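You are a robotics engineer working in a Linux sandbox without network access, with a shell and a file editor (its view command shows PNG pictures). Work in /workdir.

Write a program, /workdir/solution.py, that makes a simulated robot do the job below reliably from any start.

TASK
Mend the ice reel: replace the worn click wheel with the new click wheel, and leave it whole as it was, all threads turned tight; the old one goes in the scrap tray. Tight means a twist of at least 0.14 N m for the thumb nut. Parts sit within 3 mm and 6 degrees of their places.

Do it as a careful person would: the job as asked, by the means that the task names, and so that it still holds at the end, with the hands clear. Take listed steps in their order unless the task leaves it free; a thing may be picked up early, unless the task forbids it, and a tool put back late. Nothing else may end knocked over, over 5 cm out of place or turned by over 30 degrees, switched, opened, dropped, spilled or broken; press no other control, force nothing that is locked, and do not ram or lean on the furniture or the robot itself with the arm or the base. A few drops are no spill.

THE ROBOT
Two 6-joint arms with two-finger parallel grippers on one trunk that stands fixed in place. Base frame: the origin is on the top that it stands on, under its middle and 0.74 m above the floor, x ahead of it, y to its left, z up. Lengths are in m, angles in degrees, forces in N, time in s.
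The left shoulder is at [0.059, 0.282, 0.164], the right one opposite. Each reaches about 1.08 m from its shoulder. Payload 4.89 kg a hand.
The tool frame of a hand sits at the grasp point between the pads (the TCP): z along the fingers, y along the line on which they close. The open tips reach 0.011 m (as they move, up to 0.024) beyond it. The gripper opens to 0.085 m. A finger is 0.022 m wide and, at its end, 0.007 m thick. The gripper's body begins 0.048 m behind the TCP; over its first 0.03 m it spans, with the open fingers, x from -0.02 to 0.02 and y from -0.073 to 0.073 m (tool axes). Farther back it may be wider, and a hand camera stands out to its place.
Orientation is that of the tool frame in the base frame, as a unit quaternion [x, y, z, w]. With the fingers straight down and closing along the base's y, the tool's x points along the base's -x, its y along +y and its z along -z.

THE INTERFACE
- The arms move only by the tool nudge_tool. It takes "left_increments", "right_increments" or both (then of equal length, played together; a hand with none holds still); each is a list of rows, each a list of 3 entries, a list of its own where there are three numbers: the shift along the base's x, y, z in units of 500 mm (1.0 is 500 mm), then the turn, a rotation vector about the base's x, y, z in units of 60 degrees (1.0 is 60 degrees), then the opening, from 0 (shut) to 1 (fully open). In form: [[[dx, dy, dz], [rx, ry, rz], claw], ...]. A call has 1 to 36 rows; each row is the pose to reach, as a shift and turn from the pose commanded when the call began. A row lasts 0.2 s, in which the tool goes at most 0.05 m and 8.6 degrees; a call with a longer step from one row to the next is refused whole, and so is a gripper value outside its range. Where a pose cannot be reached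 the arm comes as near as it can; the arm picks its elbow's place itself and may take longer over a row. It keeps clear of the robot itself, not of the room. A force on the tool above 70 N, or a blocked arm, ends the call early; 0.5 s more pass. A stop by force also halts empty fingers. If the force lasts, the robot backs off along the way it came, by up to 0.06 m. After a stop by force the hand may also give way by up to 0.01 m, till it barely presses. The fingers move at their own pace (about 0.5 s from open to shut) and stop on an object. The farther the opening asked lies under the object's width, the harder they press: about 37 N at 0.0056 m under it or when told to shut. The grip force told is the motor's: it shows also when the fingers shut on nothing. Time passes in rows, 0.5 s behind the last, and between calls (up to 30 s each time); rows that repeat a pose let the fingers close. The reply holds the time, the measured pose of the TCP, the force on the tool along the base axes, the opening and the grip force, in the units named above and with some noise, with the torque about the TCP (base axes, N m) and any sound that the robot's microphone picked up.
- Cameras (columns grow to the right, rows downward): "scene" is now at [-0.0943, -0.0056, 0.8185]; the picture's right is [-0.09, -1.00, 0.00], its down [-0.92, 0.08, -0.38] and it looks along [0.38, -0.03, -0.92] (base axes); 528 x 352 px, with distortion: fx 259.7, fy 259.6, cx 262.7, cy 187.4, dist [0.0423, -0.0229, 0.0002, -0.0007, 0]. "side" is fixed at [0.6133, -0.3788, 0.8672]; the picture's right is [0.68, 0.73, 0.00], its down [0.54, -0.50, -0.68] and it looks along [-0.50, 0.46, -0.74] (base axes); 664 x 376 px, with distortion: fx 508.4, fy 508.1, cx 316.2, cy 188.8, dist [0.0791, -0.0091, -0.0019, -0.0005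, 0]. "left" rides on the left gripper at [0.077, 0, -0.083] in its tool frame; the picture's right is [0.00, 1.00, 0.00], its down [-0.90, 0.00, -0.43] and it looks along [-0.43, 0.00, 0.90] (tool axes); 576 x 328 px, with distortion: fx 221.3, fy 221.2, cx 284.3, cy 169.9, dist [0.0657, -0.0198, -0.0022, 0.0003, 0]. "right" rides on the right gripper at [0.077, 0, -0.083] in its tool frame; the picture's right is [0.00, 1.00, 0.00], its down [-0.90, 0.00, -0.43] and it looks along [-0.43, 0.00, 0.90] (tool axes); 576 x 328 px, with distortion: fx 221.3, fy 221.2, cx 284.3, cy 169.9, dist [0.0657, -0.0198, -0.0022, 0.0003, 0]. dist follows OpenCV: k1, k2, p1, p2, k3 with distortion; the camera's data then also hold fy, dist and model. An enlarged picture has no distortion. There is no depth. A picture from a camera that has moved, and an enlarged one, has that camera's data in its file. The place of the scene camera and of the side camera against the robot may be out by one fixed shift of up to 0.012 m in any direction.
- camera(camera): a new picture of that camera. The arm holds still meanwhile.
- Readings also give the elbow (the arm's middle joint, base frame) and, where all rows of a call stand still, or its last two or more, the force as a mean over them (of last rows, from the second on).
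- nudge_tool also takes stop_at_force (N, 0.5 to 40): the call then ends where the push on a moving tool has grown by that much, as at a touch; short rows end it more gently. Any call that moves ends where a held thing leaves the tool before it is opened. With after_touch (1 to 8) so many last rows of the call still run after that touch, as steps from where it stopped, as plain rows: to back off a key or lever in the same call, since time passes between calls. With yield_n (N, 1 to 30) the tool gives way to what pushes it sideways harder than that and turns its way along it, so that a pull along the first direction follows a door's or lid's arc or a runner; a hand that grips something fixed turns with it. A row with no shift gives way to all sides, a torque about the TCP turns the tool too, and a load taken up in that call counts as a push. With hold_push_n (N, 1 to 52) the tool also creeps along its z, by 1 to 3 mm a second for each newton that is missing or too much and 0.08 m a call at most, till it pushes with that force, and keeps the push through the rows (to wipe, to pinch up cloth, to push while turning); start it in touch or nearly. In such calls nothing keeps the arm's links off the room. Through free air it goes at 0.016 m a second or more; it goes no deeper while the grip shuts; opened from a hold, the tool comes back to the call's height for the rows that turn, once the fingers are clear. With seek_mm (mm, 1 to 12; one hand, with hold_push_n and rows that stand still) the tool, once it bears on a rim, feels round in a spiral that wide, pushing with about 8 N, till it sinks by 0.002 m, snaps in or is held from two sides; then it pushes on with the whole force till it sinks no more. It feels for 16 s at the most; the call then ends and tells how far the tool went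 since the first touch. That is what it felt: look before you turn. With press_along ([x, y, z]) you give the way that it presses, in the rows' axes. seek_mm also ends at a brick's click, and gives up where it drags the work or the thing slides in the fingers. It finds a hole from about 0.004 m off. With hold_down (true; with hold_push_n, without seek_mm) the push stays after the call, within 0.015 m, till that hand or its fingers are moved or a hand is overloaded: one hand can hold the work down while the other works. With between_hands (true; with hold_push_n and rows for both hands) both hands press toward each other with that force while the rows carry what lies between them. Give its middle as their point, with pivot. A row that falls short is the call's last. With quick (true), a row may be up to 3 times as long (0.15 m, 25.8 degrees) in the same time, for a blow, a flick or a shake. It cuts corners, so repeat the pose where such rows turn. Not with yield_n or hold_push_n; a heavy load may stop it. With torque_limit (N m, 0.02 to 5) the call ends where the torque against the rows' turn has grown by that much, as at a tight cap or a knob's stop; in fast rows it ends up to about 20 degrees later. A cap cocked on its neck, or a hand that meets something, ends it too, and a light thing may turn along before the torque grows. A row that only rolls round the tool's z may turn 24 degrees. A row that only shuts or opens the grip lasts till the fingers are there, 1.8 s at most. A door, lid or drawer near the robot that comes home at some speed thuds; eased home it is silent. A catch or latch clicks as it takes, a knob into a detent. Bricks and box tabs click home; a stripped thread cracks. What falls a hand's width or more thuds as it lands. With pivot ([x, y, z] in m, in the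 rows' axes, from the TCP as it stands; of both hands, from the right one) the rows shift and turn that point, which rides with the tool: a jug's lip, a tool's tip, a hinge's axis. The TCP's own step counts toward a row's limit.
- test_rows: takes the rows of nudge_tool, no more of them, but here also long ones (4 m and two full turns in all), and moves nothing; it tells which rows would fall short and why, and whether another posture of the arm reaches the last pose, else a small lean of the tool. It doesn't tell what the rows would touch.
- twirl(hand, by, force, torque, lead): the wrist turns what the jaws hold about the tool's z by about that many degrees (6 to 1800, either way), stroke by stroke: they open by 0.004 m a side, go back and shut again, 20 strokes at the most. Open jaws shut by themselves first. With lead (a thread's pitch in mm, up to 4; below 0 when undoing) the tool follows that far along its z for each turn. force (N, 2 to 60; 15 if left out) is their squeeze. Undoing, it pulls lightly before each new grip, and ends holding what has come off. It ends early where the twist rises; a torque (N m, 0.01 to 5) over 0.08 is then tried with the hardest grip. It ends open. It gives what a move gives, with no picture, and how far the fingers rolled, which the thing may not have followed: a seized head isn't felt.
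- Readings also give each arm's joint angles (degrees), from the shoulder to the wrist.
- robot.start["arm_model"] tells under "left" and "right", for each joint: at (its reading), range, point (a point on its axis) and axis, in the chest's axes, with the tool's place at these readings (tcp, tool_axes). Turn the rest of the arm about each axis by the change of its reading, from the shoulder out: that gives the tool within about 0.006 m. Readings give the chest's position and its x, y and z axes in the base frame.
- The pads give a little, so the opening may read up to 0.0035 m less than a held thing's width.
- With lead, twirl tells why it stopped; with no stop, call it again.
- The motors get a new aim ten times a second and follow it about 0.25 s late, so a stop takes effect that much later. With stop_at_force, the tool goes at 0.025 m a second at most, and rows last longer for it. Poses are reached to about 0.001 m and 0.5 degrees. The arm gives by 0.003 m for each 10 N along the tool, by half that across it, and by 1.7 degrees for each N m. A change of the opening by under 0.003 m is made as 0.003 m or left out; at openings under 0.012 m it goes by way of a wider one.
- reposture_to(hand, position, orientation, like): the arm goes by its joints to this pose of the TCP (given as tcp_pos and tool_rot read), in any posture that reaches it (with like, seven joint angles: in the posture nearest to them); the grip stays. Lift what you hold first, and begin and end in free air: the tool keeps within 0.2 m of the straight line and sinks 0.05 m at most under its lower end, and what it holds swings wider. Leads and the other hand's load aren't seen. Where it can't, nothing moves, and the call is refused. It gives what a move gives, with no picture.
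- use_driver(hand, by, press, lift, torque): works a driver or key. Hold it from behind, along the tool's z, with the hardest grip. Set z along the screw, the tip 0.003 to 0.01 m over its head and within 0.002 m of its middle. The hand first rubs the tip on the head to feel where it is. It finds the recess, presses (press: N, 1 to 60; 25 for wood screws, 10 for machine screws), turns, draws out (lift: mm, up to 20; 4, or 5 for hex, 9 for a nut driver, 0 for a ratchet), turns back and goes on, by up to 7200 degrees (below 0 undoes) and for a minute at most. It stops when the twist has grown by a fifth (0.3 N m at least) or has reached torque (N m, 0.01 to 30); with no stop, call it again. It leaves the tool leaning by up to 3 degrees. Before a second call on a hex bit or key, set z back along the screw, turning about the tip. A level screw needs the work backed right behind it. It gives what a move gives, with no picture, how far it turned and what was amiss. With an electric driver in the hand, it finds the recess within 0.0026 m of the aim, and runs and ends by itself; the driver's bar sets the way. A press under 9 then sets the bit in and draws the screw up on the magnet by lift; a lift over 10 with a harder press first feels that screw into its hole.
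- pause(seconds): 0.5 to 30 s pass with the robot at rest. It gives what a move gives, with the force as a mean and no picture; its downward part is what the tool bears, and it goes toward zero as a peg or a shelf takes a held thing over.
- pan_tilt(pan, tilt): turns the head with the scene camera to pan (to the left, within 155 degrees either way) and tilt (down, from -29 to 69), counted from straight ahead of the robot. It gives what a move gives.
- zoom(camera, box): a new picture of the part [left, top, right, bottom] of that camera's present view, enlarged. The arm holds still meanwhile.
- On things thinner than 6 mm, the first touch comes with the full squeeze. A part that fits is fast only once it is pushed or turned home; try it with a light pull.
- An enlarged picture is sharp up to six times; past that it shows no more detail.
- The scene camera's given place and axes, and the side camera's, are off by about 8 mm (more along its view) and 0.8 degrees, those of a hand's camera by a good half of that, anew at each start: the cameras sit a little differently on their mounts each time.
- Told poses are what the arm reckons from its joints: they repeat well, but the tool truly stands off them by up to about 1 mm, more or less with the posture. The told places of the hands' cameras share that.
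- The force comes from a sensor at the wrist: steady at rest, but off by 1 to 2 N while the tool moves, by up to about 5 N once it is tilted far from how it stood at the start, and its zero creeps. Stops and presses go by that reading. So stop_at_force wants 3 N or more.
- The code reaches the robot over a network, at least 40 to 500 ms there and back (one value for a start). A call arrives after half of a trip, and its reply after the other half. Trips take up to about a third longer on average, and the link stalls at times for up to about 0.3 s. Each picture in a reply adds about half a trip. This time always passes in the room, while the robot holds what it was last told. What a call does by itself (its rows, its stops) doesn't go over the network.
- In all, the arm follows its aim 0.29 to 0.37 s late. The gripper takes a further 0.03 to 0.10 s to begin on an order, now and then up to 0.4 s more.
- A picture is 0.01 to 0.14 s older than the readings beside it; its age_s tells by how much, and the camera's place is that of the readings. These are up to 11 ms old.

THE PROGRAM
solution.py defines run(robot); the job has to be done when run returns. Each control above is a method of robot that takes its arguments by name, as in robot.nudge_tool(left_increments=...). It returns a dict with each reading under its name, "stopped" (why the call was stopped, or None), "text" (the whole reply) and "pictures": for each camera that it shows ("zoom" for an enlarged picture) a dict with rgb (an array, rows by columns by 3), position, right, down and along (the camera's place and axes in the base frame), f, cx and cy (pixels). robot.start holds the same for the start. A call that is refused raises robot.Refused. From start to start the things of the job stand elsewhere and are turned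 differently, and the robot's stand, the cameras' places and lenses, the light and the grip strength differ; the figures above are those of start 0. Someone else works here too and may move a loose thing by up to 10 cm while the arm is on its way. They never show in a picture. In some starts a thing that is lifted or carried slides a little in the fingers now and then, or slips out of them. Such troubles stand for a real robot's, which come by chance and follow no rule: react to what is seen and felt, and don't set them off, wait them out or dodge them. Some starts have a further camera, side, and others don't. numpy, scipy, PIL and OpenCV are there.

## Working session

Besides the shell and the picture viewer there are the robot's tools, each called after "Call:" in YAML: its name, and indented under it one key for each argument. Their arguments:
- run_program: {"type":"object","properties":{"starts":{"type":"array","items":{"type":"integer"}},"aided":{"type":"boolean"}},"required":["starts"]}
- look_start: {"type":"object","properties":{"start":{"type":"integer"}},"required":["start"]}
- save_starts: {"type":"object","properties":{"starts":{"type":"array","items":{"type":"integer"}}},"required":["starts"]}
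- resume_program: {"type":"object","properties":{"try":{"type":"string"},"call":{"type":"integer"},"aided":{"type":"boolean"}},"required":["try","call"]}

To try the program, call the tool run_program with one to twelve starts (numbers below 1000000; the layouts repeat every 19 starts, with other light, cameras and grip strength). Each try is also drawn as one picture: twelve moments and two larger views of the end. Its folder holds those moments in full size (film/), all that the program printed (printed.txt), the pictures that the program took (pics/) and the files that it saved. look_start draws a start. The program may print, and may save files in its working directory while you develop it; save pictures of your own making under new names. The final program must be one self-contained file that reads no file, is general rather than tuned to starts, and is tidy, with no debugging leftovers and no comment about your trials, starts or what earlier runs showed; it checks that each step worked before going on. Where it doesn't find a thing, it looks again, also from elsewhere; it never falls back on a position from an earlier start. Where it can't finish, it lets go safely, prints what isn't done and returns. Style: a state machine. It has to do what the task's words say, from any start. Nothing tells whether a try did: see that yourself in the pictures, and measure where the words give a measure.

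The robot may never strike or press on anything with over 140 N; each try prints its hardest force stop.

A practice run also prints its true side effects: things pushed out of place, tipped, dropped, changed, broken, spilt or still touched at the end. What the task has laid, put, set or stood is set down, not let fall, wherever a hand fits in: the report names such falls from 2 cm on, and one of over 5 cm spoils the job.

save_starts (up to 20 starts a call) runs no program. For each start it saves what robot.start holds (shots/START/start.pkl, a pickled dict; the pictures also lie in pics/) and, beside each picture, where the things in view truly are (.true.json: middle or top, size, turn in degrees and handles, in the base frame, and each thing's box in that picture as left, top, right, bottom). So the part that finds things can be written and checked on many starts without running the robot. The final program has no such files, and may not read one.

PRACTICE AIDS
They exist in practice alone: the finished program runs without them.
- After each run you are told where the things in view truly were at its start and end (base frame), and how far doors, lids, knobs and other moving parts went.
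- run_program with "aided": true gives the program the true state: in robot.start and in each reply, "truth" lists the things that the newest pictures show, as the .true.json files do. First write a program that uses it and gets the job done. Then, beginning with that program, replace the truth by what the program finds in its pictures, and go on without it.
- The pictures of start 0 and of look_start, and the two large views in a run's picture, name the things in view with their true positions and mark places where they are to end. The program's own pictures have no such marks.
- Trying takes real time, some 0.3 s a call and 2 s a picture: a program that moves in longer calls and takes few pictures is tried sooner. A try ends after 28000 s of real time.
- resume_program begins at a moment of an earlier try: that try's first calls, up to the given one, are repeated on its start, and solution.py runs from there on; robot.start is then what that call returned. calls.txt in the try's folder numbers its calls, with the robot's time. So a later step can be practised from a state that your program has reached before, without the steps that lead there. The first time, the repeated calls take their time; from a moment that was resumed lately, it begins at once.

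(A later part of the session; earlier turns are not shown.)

```bash
cd /workdir && cat src/a_model.py src/b_vision.py
```

```text
"""Mend the ice reel.

The thumb nut, the drag collar and the spool come off the spindle and are set aside, the worn
click wheel goes into the scrap tray, and the stack is rebuilt on the new click wheel. One arm
works at a time and the other is swung out of its way. All places come from the hand cameras.

Lengths are in m and angles in degrees. A hand's pose is (x, y, z, yaw, lean): at yaw 0 and lean 0
the fingers point down and close along y, and lean tips the hand about that closing line.
"""
import enum
import itertools
from dataclasses import dataclass

import cv2
import numpy as np
from scipy.optimize import least_squares
from scipy.spatial.transform import Rotation

# ------------------------------------------------------------------------------------------------
# The things of the job
# ------------------------------------------------------------------------------------------------

SPINDLE_TOP = 0.094
THREAD_START = 0.0923                       # height of the nut's foot where it takes the thread
THREAD_PITCH_MM = 1.0
TIGHT = 0.14                                # N m
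TOOTH_PITCH = 20.0
TOOTH = ((-3.5, 0.0163), (3.5, 0.0163), (6.4, 0.019), (13.6, 0.019), (16.5, 0.0163))  # gap, tooth
GAP_AT_PAWL = -3.0                          # from the rod's heading to a gap between the teeth
KNOB_ORBIT = 0.022
TRAY_HALF, TRAY_WALL, TRAY_FLOOR, TRAY_RIM = np.array([0.060, 0.0475]), 0.0055, 0.004, 0.024
LEAFLET_HALF_WIDTH, LEAFLET_HALF_DEPTH = 0.21, 0.0965
LEAFLET_RIDGE, LEAFLET_HEIGHT = 0.053, 0.265


class Place(enum.Enum):
    SPINDLE = enum.auto()
    TABLE = enum.auto()
    HAND = enum.auto()
    TRAY = enum.auto()
    UNKNOWN = enum.auto()


@dataclass(eq=False)
class Part:
    """A round part with a bore, and what is known of its whereabouts."""
    name: str
    tone: str
    radius: float
    height: float
    seat: float                             # height of its foot on the spindle
    rims: tuple                             # its circular edges: (radius, depth under the top)
    toothed: bool = False
    place: Place = Place.UNKNOWN
    foot: np.ndarray = None                 # middle of its underside, as last known
    spin: float = 0.0                       # its heading; the spool's is that of its crank knob
    home_spin: float = None                 # ... before it was first taken off the spindle
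    fell: bool = False                      # it slipped out, and has not been taken up since


def make_parts():
    bore = ((0.0043, 0),)
    return (
        Part("thumb nut", "black", 0.0137, 0.016, 0.085,
             ((0.0136, 0.0013), (0.0112, 0), (0.0051, 0), (0.0043, 0.001))),
        Part("drag collar", "blue", 0.014, 0.011, 0.074,
             ((0.014, 0.0008), (0.0133, 0), (0.0051, 0), (0.0043, 0.0008))),
        Part("spool", "red", 0.029, 0.022, 0.052, ((0.029, 0), (0.0052, 0))),
        Part("worn click wheel", "yellow", 0.019, 0.010, 0.042, bore, True),
        Part("new click wheel", "white", 0.019, 0.010, 0.042, bore, True),
    )


KNOB = Part("crank knob", "black", 0.0043, 0.012, 0.022, ((0.0043, 0.0005), (0.0043, 0.012)))


class Trouble(Exception):
    """A step did not work, and may be tried again."""


# ------------------------------------------------------------------------------------------------
# Geometry
# ------------------------------------------------------------------------------------------------

UP = np.array([0.0, 0.0, 1.0])
FINGERS_DOWN = Rotation.from_quat([0, 1, 0, 0])


def wrap(angle, period=360.0):
    return (angle + period / 2) % period - period / 2


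def heading(angle):
    """Level unit vector(s) at that angle from the x axis."""
    a = np.radians(angle)
    return np.stack([np.cos(a), np.sin(a), np.zeros_like(a)], axis=-1)


def bearing(vector):
    return np.degrees(np.arctan2(vector[1], vector[0]))


def attitude(pose):
    return Rotation.from_euler("yz", [pose[4], pose[3]], degrees=True) * FINGERS_DOWN


def at_height(pose, z):
    return np.array([pose[0], pose[1], z, *pose[3:]])


def shifted(pose, shift):
    return pose + [*shift, 0, 0]


def grid(*axes):
    return np.stack(np.meshgrid(*axes, indexing="ij"), axis=-1).reshape(-1, len(axes))


def spread(half, count):
    return np.linspace(-half, half, count)


def ring(radius, z, count):
    return radius * heading(np.arange(count) * 360.0 / count) + z * UP


def drum(foot, radius, height):
    """Points round the lower and the upper edge of an upright cylinder."""
    return foot + np.vstack([ring(radius, z, 20) for z in (0.0, height)])


def outline(half, z, count):
    """Points round a level rectangle."""
    t = spread(1.0, count)
    sides = np.vstack([grid(t, [-1, 1]), grid([-1, 1], t[1:-1])])
    return np.column_stack([sides * half, np.full(len(sides), z)])


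def placed(points, poses):
    """Points of a thing at each of its poses (x, y, yaw): an array [pose, point, xyz]."""
    poses = np.atleast_2d(poses)
    ahead, left = heading(poses[:, 2])[:, None], heading(poses[:, 2] + 90)[:, None]
    origin = (poses * [1, 1, 0])[:, None]
    return origin + points[:, :1] * ahead + points[:, 1:2] * left + points[:, 2:] * UP


def local(points, pose):
    """Points in the frame of a thing that stands at (x, y, yaw)."""
    axes = np.array([heading(pose[2]), heading(pose[2] + 90), UP])
    return (points - [pose[0], pose[1], 0]) @ axes.T


def box_distance(points, low, high):
    out = np.maximum(np.subtract(low, points), np.subtract(points, high))
    return np.linalg.norm(np.maximum(out, 0), axis=-1) + np.minimum(out.max(axis=-1), 0)


def post_distance(points, centre, radius, top):
    """Distance from an upright cylinder that stands on the table."""
    side = np.linalg.norm(points[:, :2] - centre[:2], axis=-1) - radius
    out = np.column_stack([side, points[:, 2] - top])
    return np.linalg.norm(np.maximum(out, 0), axis=-1) + np.minimum(out.max(axis=-1), 0)


def tip_reach(opening):
    """How far the finger tips stand beyond the TCP."""
    return float(np.interp(opening, [0.014, 0.028, 0.038, 0.058, 0.070, 0.085],
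                           [0.0241, 0.0236, 0.0228, 0.0193, 0.0161, 0.011]))


def finger_blocks(opening):
    """Points on the pad, link and knuckle of each finger, in the tool frame."""
    tip, pad = tip_reach(opening), opening / 2
    knuckle = max(pad + 0.031, 0.062)
    for side in (-1, 1):
        yield grid(spread(0.011, 5), side * np.array([pad, pad + 0.0075]),
                   tip - np.linspace(0, 0.038, 4))
        yield grid(spread(0.014, 3), [side * (pad + 0.008), side * (pad + 0.022)],
                   tip - np.linspace(0.024, 0.056, 4))
        yield grid(spread(0.02, 3), side * np.linspace(0.02, knuckle, 4), [-0.048, -0.063, -0.078])


def hand_spheres(opening):
    """The gripper with its camera as spheres (x, y, z, radius) in the tool frame."""
    fingers = np.vstack(list(finger_blocks(opening)))
    body = [(0, 0, -0.060, 0.024), (0, 0, -0.10, 0.046), (0, 0, -0.14, 0.046),
            (0.052, 0, -0.108, 0.018), (0.083, 0, -0.093, 0.029),
            (-0.045, 0, -0.078, 0.024), (-0.045, 0, -0.105, 0.024)]
    return np.vstack([np.column_stack([fingers, np.zeros(len(fingers))]), body])


# ------------------------------------------------------------------------------------------------
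# Seeing
# ------------------------------------------------------------------------------------------------

TABLE_X, TABLE_Y = (-0.06, 0.66), (-0.64, 0.45)     # where things are looked for

TONES = {                                   # of the logarithms of red, green and blue
    "red": lambda r, g, b: r - g,
    "yellow": lambda r, g, b: np.minimum(r, g) - b,
    "green": lambda r, g, b: g - np.maximum(r, b),
    "blue": lambda r, g, b: b - r,
    "white": lambda r, g, b: np.minimum(np.minimum(r, g), b),
    "black": lambda r, g, b: -np.maximum(np.maximum(r, g), b),
}
HUES = {"red": 0.45, "yellow": 0.29, "blue": 0.29}  # the least tone that counts as that hue


def pick(image, pixels):
    """The image's values at pixels [row, column, xy]; NaN outside the picture."""
    at = np.clip(pixels, -1e4, 1e4).astype(np.float32)
    return cv2.remap(image, at, None, cv2.INTER_LINEAR, borderValue=(np.nan,) * 4)


class View:
    """A picture with its camera, corrected by how that camera sits on its mount."""

    def __init__(self, picture, mount=np.zeros(6)):
        self.picture = picture
        told = np.array([picture["right"], picture["down"], picture["along"]], float)
        told = Rotation.from_matrix(told).as_matrix()
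        self.position = np.asarray(picture["position"], float) + mount[:3] @ told
        self.axes = Rotation.from_rotvec(mount[3:]).as_matrix() @ told
        self.hidden = np.zeros(picture["rgb"].shape[:2], np.uint8)

    def pixels(self, points):
        p = (np.asarray(points) - self.position) @ self.axes.T
        depth = np.maximum(p[..., 2], 1e-3)
        x, y = p[..., 0] / depth, p[..., 1] / depth
        if self.picture.get("dist") is not None:
            k1, k2, p1, p2, k3 = self.picture["dist"]
            r2 = np.minimum(x * x + y * y, 2.5)
            gain = 1 + r2 * (k1 + r2 * (k2 + r2 * k3))
            x, y = (x * gain + 2 * p1 * x * y + p2 * (r2 + 2 * x * x),
                    y * gain + 2 * p2 * x * y + p1 * (r2 + 2 * y * y))
        f = self.picture["f"]
        return np.stack([self.picture["cx"] + f * x,
                         self.picture["cy"] + self.picture.get("fy", f) * y], axis=-1)

    def scale(self, point):
        """Pixels for each metre at that point."""
        return self.picture["f"] / ((point - self.position) @ self.axes[2])

    def hide(self, points):
        """Leaves out of all searches what the hull of these points covers."""
        corners = np.clip(self.pixels(points), -5000, 5000).astype(np.int32)
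        cv2.fillConvexPoly(self.hidden, cv2.convexHull(corners), 1)

    def sample(self, image, points):
        return pick(image, self.pixels(points))

    def logs(self, blur):
        smooth = cv2.GaussianBlur(self.picture["rgb"].astype(np.float32), (0, 0), blur)
        return np.log(smooth + 15)

    def tone(self, name):
        image = TONES[name](*cv2.split(self.logs(0.8)))
        if name not in ("white", "black"):
            image = np.maximum(image, min(np.median(image), 0.2))
        image[self.hidden > 0] = np.nan
        return image

    def edges(self, blur):
        """Edge directions as (cos, sin) of twice the angle, of length 1 on any clear edge."""
        logs = self.logs(blur)
        gx, gy = cv2.Sobel(logs, -1, 1, 0), cv2.Sobel(logs, -1, 0, 1)
        xx, yy, xy = (gx * gx).sum(axis=2), (gy * gy).sum(axis=2), (gx * gy).sum(axis=2)
        size = 2 * int(1.5 * blur + 1) + 1
        peak = cv2.dilate(xx + yy, np.ones((size, size), np.uint8))
        floor = 3 * np.median(xx + yy) + (0.15 / blur) ** 2
        return np.dstack([xx - yy, 2 * xy]) / (peak + floor)[..., None].astype(np.float32)


def contrast(view, image, inside, outside, poses):
    """For each pose, how far the tone at most inside points exceeds that at most outside ones."""
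    def quantile(points, chunk, share):
        values = np.sort(view.sample(image, placed(points, chunk)), axis=1)
        seen = np.isfinite(values).sum(axis=1)
        picked = values[np.arange(len(chunk)), (share * np.maximum(seen - 1, 0)).astype(int)]
        return np.where(seen > 0.55 * len(points), picked, np.nan)

    def rate(chunk):
        return sum(quantile(inside, chunk, share) - quantile(outside, chunk, 1 - share)
                   for share in (0.15, 0.3, 0.5)) / 3

    chunks = np.array_split(poses, len(poses) // 4000 + 1)
    return np.nan_to_num(np.concatenate([rate(chunk) for chunk in chunks]), nan=-9.0)


def mean_contrast(view, image, inside, outside, poses):
    """Like contrast, but smooth in the pose, for homing in."""
    def mean(points):
        values = view.sample(image, placed(points, poses))
        return np.nansum(values, axis=1) / np.maximum(np.isfinite(values).sum(axis=1), 1)
    return mean(inside) - mean(outside)


def home_in(rate, pose, steps, rounds=4):
    """Climbs to the best rated pose nearby, on ever finer grids."""
    steps = np.array(steps, float)
    for _ in range(rounds):
        poses = pose + grid(*[spread(3 * s, 7) if s else [0.0] for s in steps])
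        pose, steps = poses[np.argmax(rate(poses))], steps / 2
    return pose


def area(x_range, y_range, step, yaws=(0.0,)):
    return grid(np.arange(*x_range, step), np.arange(*y_range, step), yaws)


def peaks(poses, rating, floor, apart, count):
    """The best rated poses above a floor, no two of them closer than so far."""
    rating, found = rating.copy(), []
    while len(found) < count and rating.max() > floor:
        found.append(poses[np.argmax(rating)])
        rating[np.linalg.norm(poses[:, :2] - found[-1][:2], axis=1) < apart] = -np.inf
    return found


def spot_discs(view, part, foot_z, poses, count):
    """The likeliest places of a part's foot among the poses, going by its colour."""
    top = foot_z + part.height
    inside = np.vstack([ring(share * part.radius, top, 12) for share in (0.55, 0.8)])
    outside = ring(part.radius + 0.004, top, 24)
    rating = contrast(view, view.tone(part.tone), inside, outside, poses)
    return [at_height(pose, foot_z) for pose in peaks(poses, rating, 0.08, 1.5 * part.radius, count)]


def has_tone(view, part, foot):
    """Whether the top of a part whose foot is there shows its hue, or none if it has none."""
    face = ring(0.7 * part.radius, part.height, 24) + foot
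    shown = {hue: np.nanmedian(view.sample(view.tone(hue), face[None])) > least
             for hue, least in HUES.items()}
    return shown.get(part.tone, not any(shown.values()))


def edge_marks(part):
    """Short strokes along a part's edges, from the middle of its top: [stroke, end, xyz]."""
    lines = []
    for radius, depth in part.rims:
        lines.append(ring(radius, -depth, 60 if radius > 0.01 else 24))
    if part.toothed:
        corners = np.array([radius * heading(start + angle)
                            for start in np.arange(0, 360, TOOTH_PITCH) for angle, radius in TOOTH])
        lines.append(np.delete(corners, np.s_[len(TOOTH) - 1::len(TOOTH)], axis=0))
    marks = []
    for line in lines:
        along = np.roll(line, -1, axis=0) - line
        middle = line + along / 2
        marks.append(np.stack([middle - along / 20, middle + along / 20], axis=1))
    return np.vstack(marks)


def slides(*shifts):
    return [[*shift, 0, 0, 0] for shift in shifts]


def turns(*rotations):
    return [[0, 0, 0, *rotation] for rotation in rotations]


def level(reach):
    """The freedom to lie anywhere so far round a place, at one height."""
    return slides((reach, 0, 0), (0, reach, 0))


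@dataclass
class Fit:
    """Where a picture shows a part."""
    view: View
    foot: np.ndarray
    axis: np.ndarray
    spin: float                             # heading of a gap between the teeth
    match: float

    @property
    def tilt(self):
        return np.degrees(np.arccos(min(self.axis[2], 1.0)))


def fit_part(view, part, foot, freedoms):
    """Lays a part's edges on those of a picture, starting upright with its foot there.

    Each freedom is the largest shift and turn (a rotation vector) to try, either way.
    """
    freedoms = np.array(freedoms + (turns(TOOTH_PITCH / 2 * UP) if part.toothed else []), float)
    marks, count = edge_marks(part), len(freedoms)

    def shape(params):
        change = params @ freedoms
        return (foot + part.height * UP + change[:, :3],
                Rotation.from_rotvec(change[:, 3:], degrees=True).as_matrix())

    def strokes(params):
        tops, rotations = shape(params)
        points = tops[:, None] + marks.reshape(-1, 3) @ rotations.transpose(0, 2, 1)
        ends = view.pixels(points).reshape(len(params), -1, 2, 2)
        along = ends[:, :, 1] - ends[:, :, 0]
        return ends.mean(axis=2), along / np.linalg.norm(along, axis=2, keepdims=True)

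    def match(edges, params):
        at, along = strokes(params)
        seen = np.nan_to_num(pick(edges, at))
        x, y = along[..., 0], along[..., 1]
        return np.maximum(seen[..., 0] * (y * y - x * x) - seen[..., 1] * 2 * x * y, -0.1).mean(axis=1)

    at, along = strokes(np.vstack([np.zeros(count), 0.01 * np.eye(count)]))
    shift = (at[1:] - at[0]) / 0.01
    across = shift[..., 0] * along[0, :, 1] - shift[..., 1] * along[0, :, 0]
    metric = across @ across.T / len(marks)         # squared pixels that the edges move
    reaches, step = np.sqrt(np.diag(metric)), 1.5
    while np.prod(2 * np.round(reaches / step) + 1) > 8000:
        step *= 1.15
    coarse = grid(*[spread(1.0 if n else 0.0, 2 * int(n) + 1) for n in np.round(reaches / step)])
    blurred, sharp = view.edges(max(1.2, 0.8 * step)), view.edges(1.2)
    rating = np.concatenate([match(blurred, c) for c in np.array_split(coarse, 8) if len(c)])

    values, vectors = np.linalg.eigh(metric + 4 * step ** 2 * np.eye(count))
    pattern = grid(*[[0, -1, 1]] * count) / np.sqrt(values) @ vectors.T
    best, best_match = None, -1.0
    for params in [np.zeros(count), *coarse[np.argsort(-rating)[:6]]]:
        stride = step / 2
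        while stride > 0.1:
            tried = np.clip(params + stride * pattern, -1.2, 1.2)
            matches = match(blurred if stride > 1.5 else sharp, tried)
            if matches.max() < matches[0] + 1e-4:
                stride /= 2
            params = tried[np.argmax(matches)]
        if matches.max() > best_match:
            best, best_match = params, float(matches.max())
    (top,), (rotation,) = shape(best[None])
    return Fit(view, top - part.height * rotation[:, 2], rotation[:, 2], bearing(rotation[:, 0]),
               best_match)


def find_rod(view):
    """The spindle's place and the heading of the rod's tip (x, y, yaw), or None.

    It goes by the red spool, the tan board under it and the thin red blank.
    """
    red, tan = view.tone("red"), view.tone("yellow")
    flange = np.vstack([ring(radius, 0.074, 16) for radius in (0.019, 0.025)])
    round_flange = ring(0.035, 0.074, 16)
    lengths = np.r_[np.linspace(-0.148, -0.05, 8), 0.06, 0.073]
    board = grid(lengths, [-0.027, -0.02, 0.02, 0.027], [0.013])
    round_board = np.vstack([grid(lengths, [-0.05, -0.04, 0.04, 0.05], [0.006]),
                             grid([0.09, 0.1], [-0.024, -0.014, 0.014, 0.024], [0.006])])
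    blank = grid(np.linspace(0.09, 0.20, 24), [0.0], [0.03])
    round_blank = grid(np.linspace(0.09, 0.20, 12), [-0.008, 0.008], [0.03])

    def rate(poses):
        return (mean_contrast(view, red, flange, round_flange, poses)
                + mean_contrast(view, tan, board, round_board, poses)
                + mean_contrast(view, red, blank, round_blank, poses))

    places = area(TABLE_X, TABLE_Y, 0.006)
    spools = peaks(places, mean_contrast(view, red, flange, round_flange, places), 0.1, 0.03, 8)
    if not spools:
        return None
    poses = np.vstack([grid([x], [y], np.arange(-180, 180, 3.0)) for x, y, _ in spools])
    rating = contrast(view, tan, board, round_board, poses)
    pose = home_in(rate, poses[np.argmax(rating + rate(poses))], (0.002, 0.002, 1.0))
    whole = np.isfinite(view.sample(tan, placed(board, pose))).mean() > 0.85
    return pose if whole and contrast(view, tan, board, round_board, pose[None])[0] > 0.1 else None


def leaflet_face(across, up):
    """Points of the leaflet's face, by their shares of its half width and of its height."""
    shares = grid(across, up)
    depth = -LEAFLET_HALF_DEPTH + shares[:, 1] * (LEAFLET_HALF_DEPTH + LEAFLET_RIDGE)
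    return np.column_stack([depth, shares[:, 0] * LEAFLET_HALF_WIDTH,
                            shares[:, 1] * LEAFLET_HEIGHT])


def find_leaflet(view):
    """The pose (x, y, yaw) of the standing leaflet, going by the blank margin of its face."""
    def border(margin):
        sides = 1 + margin / LEAFLET_HALF_WIDTH
        return np.vstack([leaflet_face(spread(0.92, 14), [-margin / LEAFLET_HEIGHT]),
                          leaflet_face([-sides, sides], np.linspace(0.06, 0.6, 7))])

    image = view.tone("white")
    poses = area((0.36, 0.78), (-0.4, 0.4), 0.012, np.arange(-45, 46, 4))
    rating = contrast(view, image, border(-0.02), border(0.02), poses)
    if rating.max() < 0.15:
        return None
    return home_in(lambda p: mean_contrast(view, image, np.vstack([border(-0.003), border(-0.01)]),
                                           np.vstack([border(0.003), border(0.01)]), p),
                   poses[np.argmax(rating)], (0.005, 0.005, 1.5))


def find_tray(view):
    """The pose (x, y, yaw) of the green scrap tray, or None."""
    image = view.tone("green")
    size = int(0.05 * view.picture["f"] / view.position[2]) | 1
    seen = np.nan_to_num(image, nan=np.nanmedian(image))
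    image = cv2.morphologyEx(seen, cv2.MORPH_CLOSE, np.ones((size, size), np.uint8)) + 0 * image
    inside = np.vstack([outline(TRAY_HALF - gap, TRAY_RIM, 5) for gap in (0.007, 0.022)])
    outside = outline(TRAY_HALF + 0.012, TRAY_RIM, 7)
    poses = area(TABLE_X, TABLE_Y, 0.01, np.arange(0, 180, 15))
    rough = peaks(poses, contrast(view, image, inside, outside, poses), 0.06, 0.015, 6)
    rim = np.vstack([outline(TRAY_HALF - gap, TRAY_RIM, 11) for gap in (0.002, 0.005)])
    around = np.vstack([outline(TRAY_HALF + gap, TRAY_RIM, 11) for gap in (0.002, 0.006)])

    def rate(poses):
        seen = np.isfinite(view.sample(image, placed(rim, poses))).mean(axis=1)
        return seen * mean_contrast(view, image, rim, around, poses)

    homed = [home_in(rate, pose, (0.004, 0.004, 4)) for pose in rough]
    return max(homed, key=lambda pose: rate(pose[None])[0], default=None)


def knob_heading(view, foot):
    """The heading of the crank knob on a spool whose foot is there, or None."""
    def mean(tone, z):
        points = ring(0.8 * KNOB.radius, z, 12) + [KNOB_ORBIT, 0, foot[2] + KNOB.seat]
        values = view.sample(view.tone(tone), placed(points, poses))
        return np.nan_to_num(values, nan=np.nanmedian(values)).mean(axis=1)

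    poses = grid([foot[0]], [foot[1]], np.arange(-180, 180, 1.0))
    rating = mean("black", 0.0005) + mean("black", KNOB.height) - mean("red", 0.0005)
    if not rating.max() > np.median(rating) + 0.8:
        return None
    rough = poses[np.argmax(rating), 2]
    fit = fit_part(view, KNOB, foot + KNOB_ORBIT * heading(rough) + KNOB.seat * UP,
                   slides(0.004 * heading(rough + 90), 0.0004 * heading(rough)))
    return bearing(fit.foot - foot)


def solve_mount(sightings, guess):
    """How a camera sits on its mount, from sightings (picture, place seen) of one fixed point.

    Gives the mount, the point (whose height is known) and the misfit that is left.
    """
    def seen_from(view, point):
        return view.axes @ (point - view.position)

    def misfits(unknown):
        point = np.array([*unknown[6:], guess[2]])
        rows = []
        for picture, seen in sightings:
            miss = seen_from(View(picture, unknown[:6]), point) - seen
            sight = seen / np.linalg.norm(seen)
            rows.append(miss - 0.75 * (miss @ sight) * sight)
        return np.concatenate(rows)

    prior = np.array([0.005] * 3 + [0.008] * 3)
    fit = least_squares(lambda u: np.concatenate([misfits(u) / 0.00015, u[:6] / prior]),
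                        np.array([0.0] * 6 + [*guess[:2]]), loss="soft_l1", x_scale=0.001)
    return fit.x[:6], np.array([*fit.x[6:], guess[2]]), float(np.median(np.abs(misfits(fit.x))))
```

```bash
cd /workdir && cat src/c_arm.py src/d_job.py
```

```text
# ------------------------------------------------------------------------------------------------
# The arms
# ------------------------------------------------------------------------------------------------

FULL_OPENING = 0.085
ROW_SHIFT, ROW_TURN, ROW_TIME = 0.5, 60.0, 0.2      # units of a row, and its duration
UPPER_ARM, FOREARM, WRIST_OFFSET, WRIST_ASIDE, HAND_LENGTH = 0.425, 0.392, 0.1, 0.134, 0.242
YAW_RANGE = 160.0                                   # about the direction in which the arm points
FELL_SHORT = "the arm fell short"
CAMERA_PLACE = np.array([0.077, 0.0, -0.083])
CAMERA_AXES = np.array([[0, 1, 0], [-0.9025, 0, -0.4307], [-0.4307, 0, 0.9025]])


def chain(start, end, radius, count):
    return np.column_stack([np.linspace(start, end, count), np.full(count, radius)])


def sphere_gap(some, others):
    apart = np.linalg.norm(some[:, None, :3] - others[:, :3], axis=-1)
    return (apart - some[:, None, 3] - others[:, 3]).min()


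class Arm:
    """One arm with its gripper and its hand camera."""

    def __init__(self, robot, readings, side):
        self.robot, self.readings, self.side = robot, readings, side
        self.handed = 1 if side == "right" else -1
        self.shoulder = np.add(readings["chest position"], readings["arm_model"][side]["point"][0])
        self.lens = robot.start["pictures"][side]
        self.mount = np.zeros(6)            # how the camera really sits on the hand
        self.axis = None                    # where this arm finds the spindle
        self.opening = FULL_OPENING
        self.pose = self.aim = None         # the pose last asked for, and its rotation
        self.take_stock()

    # Readings

    def read(self, name):
        return np.array(self.readings[f"{self.side}_{name}"], float)

    @property
    def tcp(self):
        return self.read("tcp_pos")

    @property
    def width(self):
        return float(self.read("grip_width"))

    @property
    def rotation(self):
        return Rotation.from_quat(self.read("tool_rot"))

    def call(self, control, **arguments):
        reply = getattr(self.robot, control)(**arguments)
        self.readings.update(reply)
        return reply

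    def astray(self, distance, angle):
        return (np.linalg.norm(self.tcp - self.pose[:3]) > distance
                or (self.rotation * self.aim.inv()).magnitude() > np.radians(angle))

    def take_stock(self):
        """Takes the measured pose as the one asked for, after a call that ended on its own."""
        yaw, lean, _ = (self.rotation * FINGERS_DOWN.inv()).as_euler("ZYX", degrees=True)
        joints = self.read("joint angles")
        by_joints = self.handed * (joints[0] - joints[6])
        self.pose = np.array([*self.tcp, by_joints + wrap(yaw - by_joints), lean])
        self.aim = self.rotation

    # Kinematics

    def azimuth(self, point):
        """The direction in which the arm points with its wrist over that point."""
        out = point[:2] - self.shoulder[:2]
        aside = min(WRIST_ASIDE / np.linalg.norm(out), 1.0)
        return bearing(out) - self.handed * np.degrees(np.arcsin(aside))

    def posed(self, point, yaw, lean=0.0):
        """The pose at that point, with the yaw counted so that the wrist is nearest its middle."""
        azimuth = self.azimuth(point)
        return np.array([*point, azimuth + wrap(yaw - azimuth), lean])

    def swung(self, azimuth, reach, z):
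        """The pose with the arm pointing that way, and the wrist in its middle."""
        out = reach * heading(azimuth) + self.handed * WRIST_ASIDE * heading(azimuth + 90)
        return np.array([*(self.shoulder + out)[:2], z, azimuth, 0.0])

    def links(self, pose):
        """Spheres of the arm's near links, forearm and wrist at a pose; None if out of reach."""
        along = attitude(pose).apply(UP)
        wrist = pose[:3] - HAND_LENGTH * along
        azimuth = self.azimuth(wrist)
        ahead, left = heading(azimuth), heading(azimuth + 90)
        roll_axis = np.cross(along, left)
        knee = wrist - WRIST_OFFSET * roll_axis / np.linalg.norm(roll_axis)
        reach, rise = (knee - self.shoulder) @ ahead, knee[2] - self.shoulder[2]
        span = np.hypot(reach, rise)
        if (reach < 0.02 or not 0.135 < span < UPPER_ARM + FOREARM - 0.012
                or abs(pose[3] - azimuth) > YAW_RANGE + 5):
            return None
        lift = np.arctan2(rise, reach) + np.arccos(
            (UPPER_ARM ** 2 + span ** 2 - FOREARM ** 2) / (2 * UPPER_ARM * span))
        elbow = self.shoulder + UPPER_ARM * (np.cos(lift) * ahead + np.sin(lift) * UP)
        aside = self.handed * WRIST_ASIDE * left
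        near = np.vstack([chain(self.shoulder * [1, 1, 0], self.shoulder, 0.068, 4),
                          chain(self.shoulder, self.shoulder + 1.2 * aside, 0.068, 4),
                          chain(self.shoulder + aside, elbow + aside, 0.058, 9),
                          chain(elbow, elbow + 1.2 * aside, 0.064, 4)])
        far = np.vstack([chain(knee - 1.1 * aside, knee, 0.046, 4), chain(knee, wrist, 0.046, 3),
                         chain(wrist - 0.02 * along, wrist + 0.09 * along, 0.044, 4)])
        return near, chain(elbow, knee - aside, 0.046, 9), far

    # Moving

    def steps(self, waypoints, stride, turn):
        """Poses from the present one through the waypoints, no farther apart than asked."""
        poses, last = [], self.pose
        for pose in waypoints:
            change = pose - last
            count = max(np.linalg.norm(change[:3]) / stride, np.linalg.norm(change[3:]) / turn)
            count = max(int(np.ceil(count - 1e-9)), 1)
            poses += [last + change * (k + 1) / count for k in range(count)]
            last = pose
        return poses

    def rows(self, poses):
        rows, last = [], np.zeros(3)
        for pose in poses:
            turn = (attitude(pose) * self.aim.inv()).as_rotvec(degrees=True)
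            other_way = turn * (1 - 360 / max(np.linalg.norm(turn), 1e-9))
            last = min(turn, other_way, key=lambda t: np.linalg.norm(t - last))
            rows.append([((pose[:3] - self.pose[:3]) / ROW_SHIFT).tolist(),
                         (last / ROW_TURN).tolist(), self.opening / FULL_OPENING])
        return {f"{self.side}_increments": rows}

    def can_follow(self, waypoints):
        reply = self.robot.test_rows(**self.rows(self.steps(waypoints, 0.15, 45.0)))
        return "would fall short" not in reply["text"]

    def play(self, poses, **options):
        """Plays poses as rows. Gives why that ended early, or None."""
        while poses:
            batch, poses = poses[:20], poses[20:]
            start = self.pose
            reply = self.call("nudge_tool", **self.rows(batch), **options)
            self.pose, self.aim = batch[-1], attitude(batch[-1])
            upright = np.allclose(np.delete(np.array(batch) - start, 2, axis=1), 0)
            if reply["stopped"] or self.astray(0.006, 4.0):
                if upright and np.linalg.norm((self.tcp - self.pose[:3])[:2]) < 0.001:
                    self.pose = at_height(self.pose, self.tcp[2])
                else:
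                    self.take_stock()
                return reply["stopped"] or FELL_SHORT
        return None

    def move(self, *waypoints, speed=0.2):
        """Moves through free air."""
        poses = self.steps(waypoints, speed * ROW_TIME, 8.0)
        stopped = self.play(poses + poses[-1:])
        if stopped:
            raise Trouble(f"a move ended early ({stopped})")
        if self.astray(0.0013, 0.8):
            self.take_stock()

    def feel(self, z, speed, force=5.0):
        """Moves straight up or down to a height; tells whether a touch ended that."""
        poses = self.steps([at_height(self.pose, z)], speed * ROW_TIME, 8.0)
        return self.play(poses, stop_at_force=force) not in (None, FELL_SHORT)

    def rise(self, z, speed=0.1):
        self.move(at_height(self.pose, max(self.pose[2], z)), speed=speed)

    def swing(self, inward, reach, z):
        """Rises, and swings round at that reach until it points so far toward the other arm."""
        self.take_stock()
        if self.pose[2] < z - 0.06:         # as far as the arm reaches
            self.play(self.steps([at_height(self.pose, z - 0.06)], 0.04, 8.0))
        azimuths = np.linspace(self.azimuth(self.pose), self.handed * inward, 12)
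        self.move(*[self.swung(azimuth, reach, z) for azimuth in azimuths], speed=0.24)

    def wriggle(self, force, reach_mm):
        """Pushes down, and feels round for the way in."""
        self.play([self.pose] * 2, hold_push_n=force, seek_mm=reach_mm)
        self.take_stock()

    def settle(self):
        """Takes out what is left between the pose asked for and the measured one."""
        wanted = self.pose
        for _ in range(4):
            miss = wanted[:3] - self.tcp
            if np.linalg.norm(miss[:2]) < 0.00035:
                return
            self.pose = wanted - np.append(0.7 * miss, [0, 0])
            self.move(wanted)

    def set_opening(self, opening):
        """Opens or shuts the fingers, and gives the width at which they end."""
        self.opening = min(opening, FULL_OPENING)
        self.play([self.pose] * 5)
        return self.width

    def twirl(self, **arguments):
        reply = self.call("twirl", hand=self.side, **arguments)
        self.take_stock()
        gripping = self.read("finger_force") > 5
        self.opening = 0.0 if gripping else self.width
        return reply

    # Seeing

    def from_tool(self, points):
        return self.tcp + self.rotation.apply(points)

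    def to_tool(self, points):
        return self.rotation.inv().apply(points - self.tcp)

    def look(self, point=None, half=0.0):
        """The hand camera's whole view, or that of so many metres round a point, enlarged."""
        right, down, along = self.rotation.apply(CAMERA_AXES)
        place = dict(position=self.from_tool(CAMERA_PLACE), right=right, down=down, along=along)
        if point is None:
            picture = self.robot.camera(camera=self.side)["pictures"][self.side]
        else:
            whole = View(self.lens | place, self.mount)
            size = np.array(self.lens["rgb"].shape[1::-1])
            span = min(max(half * whole.scale(point), 28), size[1] // 2) * size / size[1]
            middle = np.clip(whole.pixels(point), span, size - span)
            box = [int(round(v)) for v in (*(middle - span), *(middle + span))]
            picture = self.robot.zoom(camera=self.side, box=box)["pictures"]["zoom"]
        picture = picture | place
        view = View(picture, self.mount)
        for block in finger_blocks(self.width):
            view.hide(self.from_tool(block))
        return view


# ------------------------------------------------------------------------------------------------
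# What stands on the table
# ------------------------------------------------------------------------------------------------

class Room:
    """The things that an arm has to keep clear of. All count as solid down to the table."""

    def __init__(self, parts):
        self.parts = parts
        self.rod = self.leaflet = self.tray = None      # each (x, y, yaw) once found
        self.bumps = []                                 # places where something unseen was met

    def blank_distance(self, points):
        return box_distance(local(points, self.rod), (0.0, -0.004, 0), (0.220, 0.004, 0.038))

    def distance(self, points, but=None, under_blank=False):
        """How far each point lies from the nearest thing, leaving out one part."""
        def step(centre, radius, top):
            """Like a post, but the fingers are meant to pass close over its top."""
            gap = post_distance(points, centre, radius, top)
            return np.where(points[:, 2] < top, gap, np.maximum(gap, 0.02))

        gaps = [box_distance(points, (-0.10, -0.05, 0), (0.085, 0.05, 0.135)),      # camera post
                box_distance(points, (-0.12, -0.025, 0), (0.025, 0.025, 0.9))]
        gaps += [post_distance(points, bump, 0.03, 0.035) for bump in self.bumps]
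        if self.rod is not None:
            p = local(points, self.rod)
            gaps += [box_distance(p, (-0.156, -0.033, 0), (0.081, 0.033, 0.013)),   # board
                     box_distance(p, (-0.176, -0.015, 0), (-0.035, 0.015, 0.042)),  # handle
                     box_distance(p, (0.0, -0.015, 0), (0.055, 0.015, 0.036)),      # reel seat
                     box_distance(p, (0.019, -0.002, 0), (0.031, 0.002, 0.05)),     # pawl
                     post_distance(points, self.rod, 0.004, SPINDLE_TOP),
                     step(self.rod, 0.032, 0.042)]                                  # reel back
            if not under_blank:
                gaps.append(self.blank_distance(points))
        if self.leaflet is not None:
            p = local(points, self.leaflet)
            normal = np.array([-LEAFLET_HEIGHT, 0, LEAFLET_HALF_DEPTH + LEAFLET_RIDGE])
            face = (p + [LEAFLET_HALF_DEPTH, 0, 0]) @ normal / np.linalg.norm(normal)
            corner = np.array([LEAFLET_HALF_DEPTH, LEAFLET_HALF_WIDTH, LEAFLET_HEIGHT])
            gaps.append(np.maximum(face, box_distance(p, -corner, corner)) - 0.006)
        if self.tray is not None:
            p = local(points, self.tray)
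            hollow = (TRAY_HALF - TRAY_WALL - np.abs(p[:, :2])).min(axis=1)
            block = box_distance(p, (*-TRAY_HALF, 0), (*TRAY_HALF, TRAY_RIM))
            gaps.append(np.maximum(block, hollow) - 0.002)
        for part in self.parts:
            if part is but or part.place in (Place.HAND, Place.UNKNOWN):
                continue
            top = part.foot[2] + part.height
            if part.place is Place.SPINDLE:
                gaps.append(step(part.foot, part.radius, top))
            else:
                gaps.append(post_distance(points, part.foot, part.radius, top))
            if part.name == "spool":
                knob = part.foot + KNOB_ORBIT * heading(part.spin)
                gaps.append(post_distance(points, knob, KNOB.radius + 0.002, top + KNOB.height))
        return np.min(gaps, axis=0)

    def in_tray(self, point):
        return self.tray is not None and np.all(np.abs(local(point, self.tray)[:2]) < TRAY_HALF)


# ------------------------------------------------------------------------------------------------
# Planning
# ------------------------------------------------------------------------------------------------

HIGH = 0.40                 # height of the TCP over everything on the table
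TRAVEL = 0.15               # ... and over all but the leaflet
HOVER = 0.06                # from where a part is sighted, over its grip
PARKED_AZIMUTH = 160.0      # outward, of the arm that does not work
PARKED_REACH = 0.45
TIP_GAP = 0.0015            # between the finger tips and what a part stands on
NUT_TIP_GAP = 0.0035        # ... so that they pass over the crank knob while the nut turns


def opening_for(part):
    return 2 * part.radius + 0.011


def usual_hold(part):
    """A part's foot in the tool frame, when it was taken as planned."""
    return (tip_reach(2 * part.radius) + (NUT_TIP_GAP if part.name == "thumb nut" else TIP_GAP)) * UP


def holding_at(arm, held, foot, yaw, lean=0.0):
    """The pose that puts the foot of a part, held so, at that place."""
    return arm.posed(foot - attitude([0, 0, 0, yaw, lean]).apply(held), yaw, lean)


class Planner:
    """Finds poses and ways that keep clear of the room. A ranking is (merit, pose), best first."""

    def __init__(self, arms, room):
        self.arms, self.room = arms, room

    def clearance(self, arm, pose, opening, part=None, held=None):
        """The least gap that the arm leaves at a pose; below 0 it can't be there.

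        The part is the one to be taken, or with held the one that is carried.
        """
        links = arm.links(pose)
        if links is None:
            return -1.0
        near, forearm, wrist = links
        hand = hand_spheres(opening)
        if held is not None:
            load = drum(held, part.radius, -part.height)
            hand = np.vstack([hand, np.column_stack([load, np.zeros(len(load))])])
        hand[:, :3] = pose[:3] + attitude(pose).apply(hand[:, :3])
        moving = np.vstack([hand, wrist, forearm])
        margin = np.where(moving[:, 3] > 0, moving[:, 3] + 0.006, 0)
        other = next(a for a in self.arms if a is not arm)
        parked = other.swung(-other.handed * PARKED_AZIMUTH, PARKED_REACH, HIGH)
        return min((self.room.distance(moving[:, :3], part) - margin).min(),
                   sphere_gap(np.vstack([hand, wrist]), near) - 0.008,
                   sphere_gap(moving, other.links(parked)[0]) - 0.008)

    def rank(self, arm, poses, opening, part, held=None):
        """The ranking of those poses that can be reached from above."""
        ranking = []
        for pose in poses:
            gap = self.clearance(arm, pose, opening, part, held)
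            if gap > 0 and self.clearance(arm, at_height(pose, max(TRAVEL, pose[2] + HOVER)),
                                          opening, part) > 0:
                twist = abs(pose[3] - arm.azimuth(pose))
                ranking.append((min(gap, 0.018) - 0.0009 * abs(pose[4]) - 1e-5 * twist, pose))
        return sorted(ranking, key=lambda entry: -entry[0])

    def grips(self, arm, part, foot, leans=(0,), first_yaw=0.0):
        """The ranking of poses in which the fingers stand round a part whose foot is there."""
        poses = []
        for yaw, lean in grid(first_yaw + np.arange(0, 360, 15), leans):
            along = attitude([0, 0, 0, yaw, lean]).apply(UP)
            reach = tip_reach(2 * part.radius)
            gap = usual_hold(part)[2] - reach + 0.011 * abs(np.sin(np.radians(lean)))
            poses.append(arm.posed(foot + gap * UP + 0.004 * (UP + along) - reach * along, yaw, lean))
        ranking = self.rank(arm, poses, opening_for(part), part)
        return [(merit, pose) for merit, pose in ranking
                if self.way_out(arm, pose, part, foot) is not None]

    def level_ways(self, arm, pose, opening, part, foot, longest):
        """Yields ever longer level shifts that a part and the hand on it can make together."""
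        rim = foot + ring(part.radius, 0.003, 36)
        tightest = min(self.room.distance(rim, part, under_blank=True).min(), 0.002) - 0.0005
        ways = heading(self.room.rod[2] + np.arange(0, 360, 30))
        for length in np.arange(0.005, longest, 0.005):
            ways = [way for way in ways
                    if self.room.distance(rim + length * way, part, True).min() > tightest
                    and self.clearance(arm, shifted(pose, length * way), opening, part) > 0]
            yield from (length * way for way in ways)

    def way_out(self, arm, pose, part, foot):
        """The least level shift that brings a part gripped so from under the blank, or None."""
        rim = foot + ring(part.radius, 0.0, 36)
        if foot[2] > TRAY_RIM or self.room.blank_distance(rim).min() > 0.003:
            return np.zeros(3)
        return next((shift for shift in self.level_ways(arm, pose, 2 * part.radius, part, foot, 0.18)
                     if self.room.blank_distance(rim + shift).min() > 0.005), None)

    def drag(self, arm, part):
        """A pose of the shut fingers on a cornered part, and a shift into the open; or None."""
        def room_at(foot):
            return self.room.distance(foot + ring(part.radius + 0.02, 0.003, 24), part).min()

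        spots = part.foot + ring(0.75 * part.radius, part.height + tip_reach(0.0), 8)
        spots = np.vstack([spots.mean(axis=0), spots])
        for spot in spots:
            poses = [arm.posed(spot, yaw) for yaw in range(0, 360, 30)]
            for _, pose in self.rank(arm, poses, 0.0, part)[:2]:
                shift = max(self.level_ways(arm, pose, 0.0, part, part.foot, 0.06),
                            key=lambda shift: room_at(part.foot + shift), default=None)
                if shift is not None and room_at(part.foot + shift) > room_at(part.foot) + 0.005:
                    return pose, shift
        return None

    def tray_poses(self, arm, part, held):
        """The ranking of poses that put a part down on the tray's floor."""
        tray = self.room.tray
        spots = placed(grid(spread(0.03, 9), spread(0.018, 5), [TRAY_FLOOR]), tray)[0]
        poses = []
        for spot in peaks(spots, self.room.distance(spots, part), part.radius, 0.012, 4):
            for turn, lean in grid(np.arange(0, 360, 22.5), [0, 10, 18, 26, -10, -18, -26]):
                foot = spot + part.radius * abs(np.sin(np.radians(lean))) * UP
                poses.append(holding_at(arm, held, foot, tray[2] + turn, lean))
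        return self.rank(arm, poses, opening_for(part), part, held)

    def free_poses(self, arm, part, held, lean):
        """The ranking of poses that put a part down on a free spot of the table near the reel."""
        spots = area((0.2, 0.5), (-0.3, 0.3), 0.015)
        free = np.min([self.room.distance(spots + z * UP, part) for z in (0.005, 0.03)], axis=0)
        for other in self.arms:
            free = np.minimum(free, np.linalg.norm((spots - other.shoulder)[:, :2], axis=1) - 0.28)
        merit = (np.minimum(free - part.radius, 0.055)
                 - 0.08 * np.linalg.norm((spots - self.room.rod)[:, :2], axis=1))
        merit[[self.room.in_tray(spot) for spot in spots]] = -1.0
        ranking = []
        for spot in peaks(spots, merit, -0.03, 0.04, 40):
            poses = [holding_at(arm, held, spot, yaw, lean) for yaw in range(0, 360, 30)]
            bonus = 0.5 * merit[(spots == spot).all(axis=1)][0]
            ranking += [(m + bonus, pose)
                        for m, pose in self.rank(arm, poses, opening_for(part), part, held)[:3]]
            if len(ranking) >= 18:
                break
        return sorted(ranking, key=lambda entry: -entry[0])

    def route(self, arm, pose, then=()):
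        """Waypoints up, across and down to a pose, from which the arm can go on; or None."""
        for z, detour in itertools.product((TRAVEL, 0.22, 0.33, HIGH), (False, True)):
            across = [at_height(end, max(end[2], z)) for end in (arm.pose, pose)]
            if detour:
                across.insert(1, arm.posed(np.array([0.3, 0.0, z]), (arm.pose[3] + pose[3]) / 2))
            path = [a + (b - a) * t for a, b in zip(across, across[1:])
                    for t in np.linspace(0, 1, 16)]
            if (all(self.clearance(arm, p, arm.width) > 0 for p in path[1:])
                    and arm.can_follow([*across, pose, *then])):
                return [*across, pose]
        return None
```

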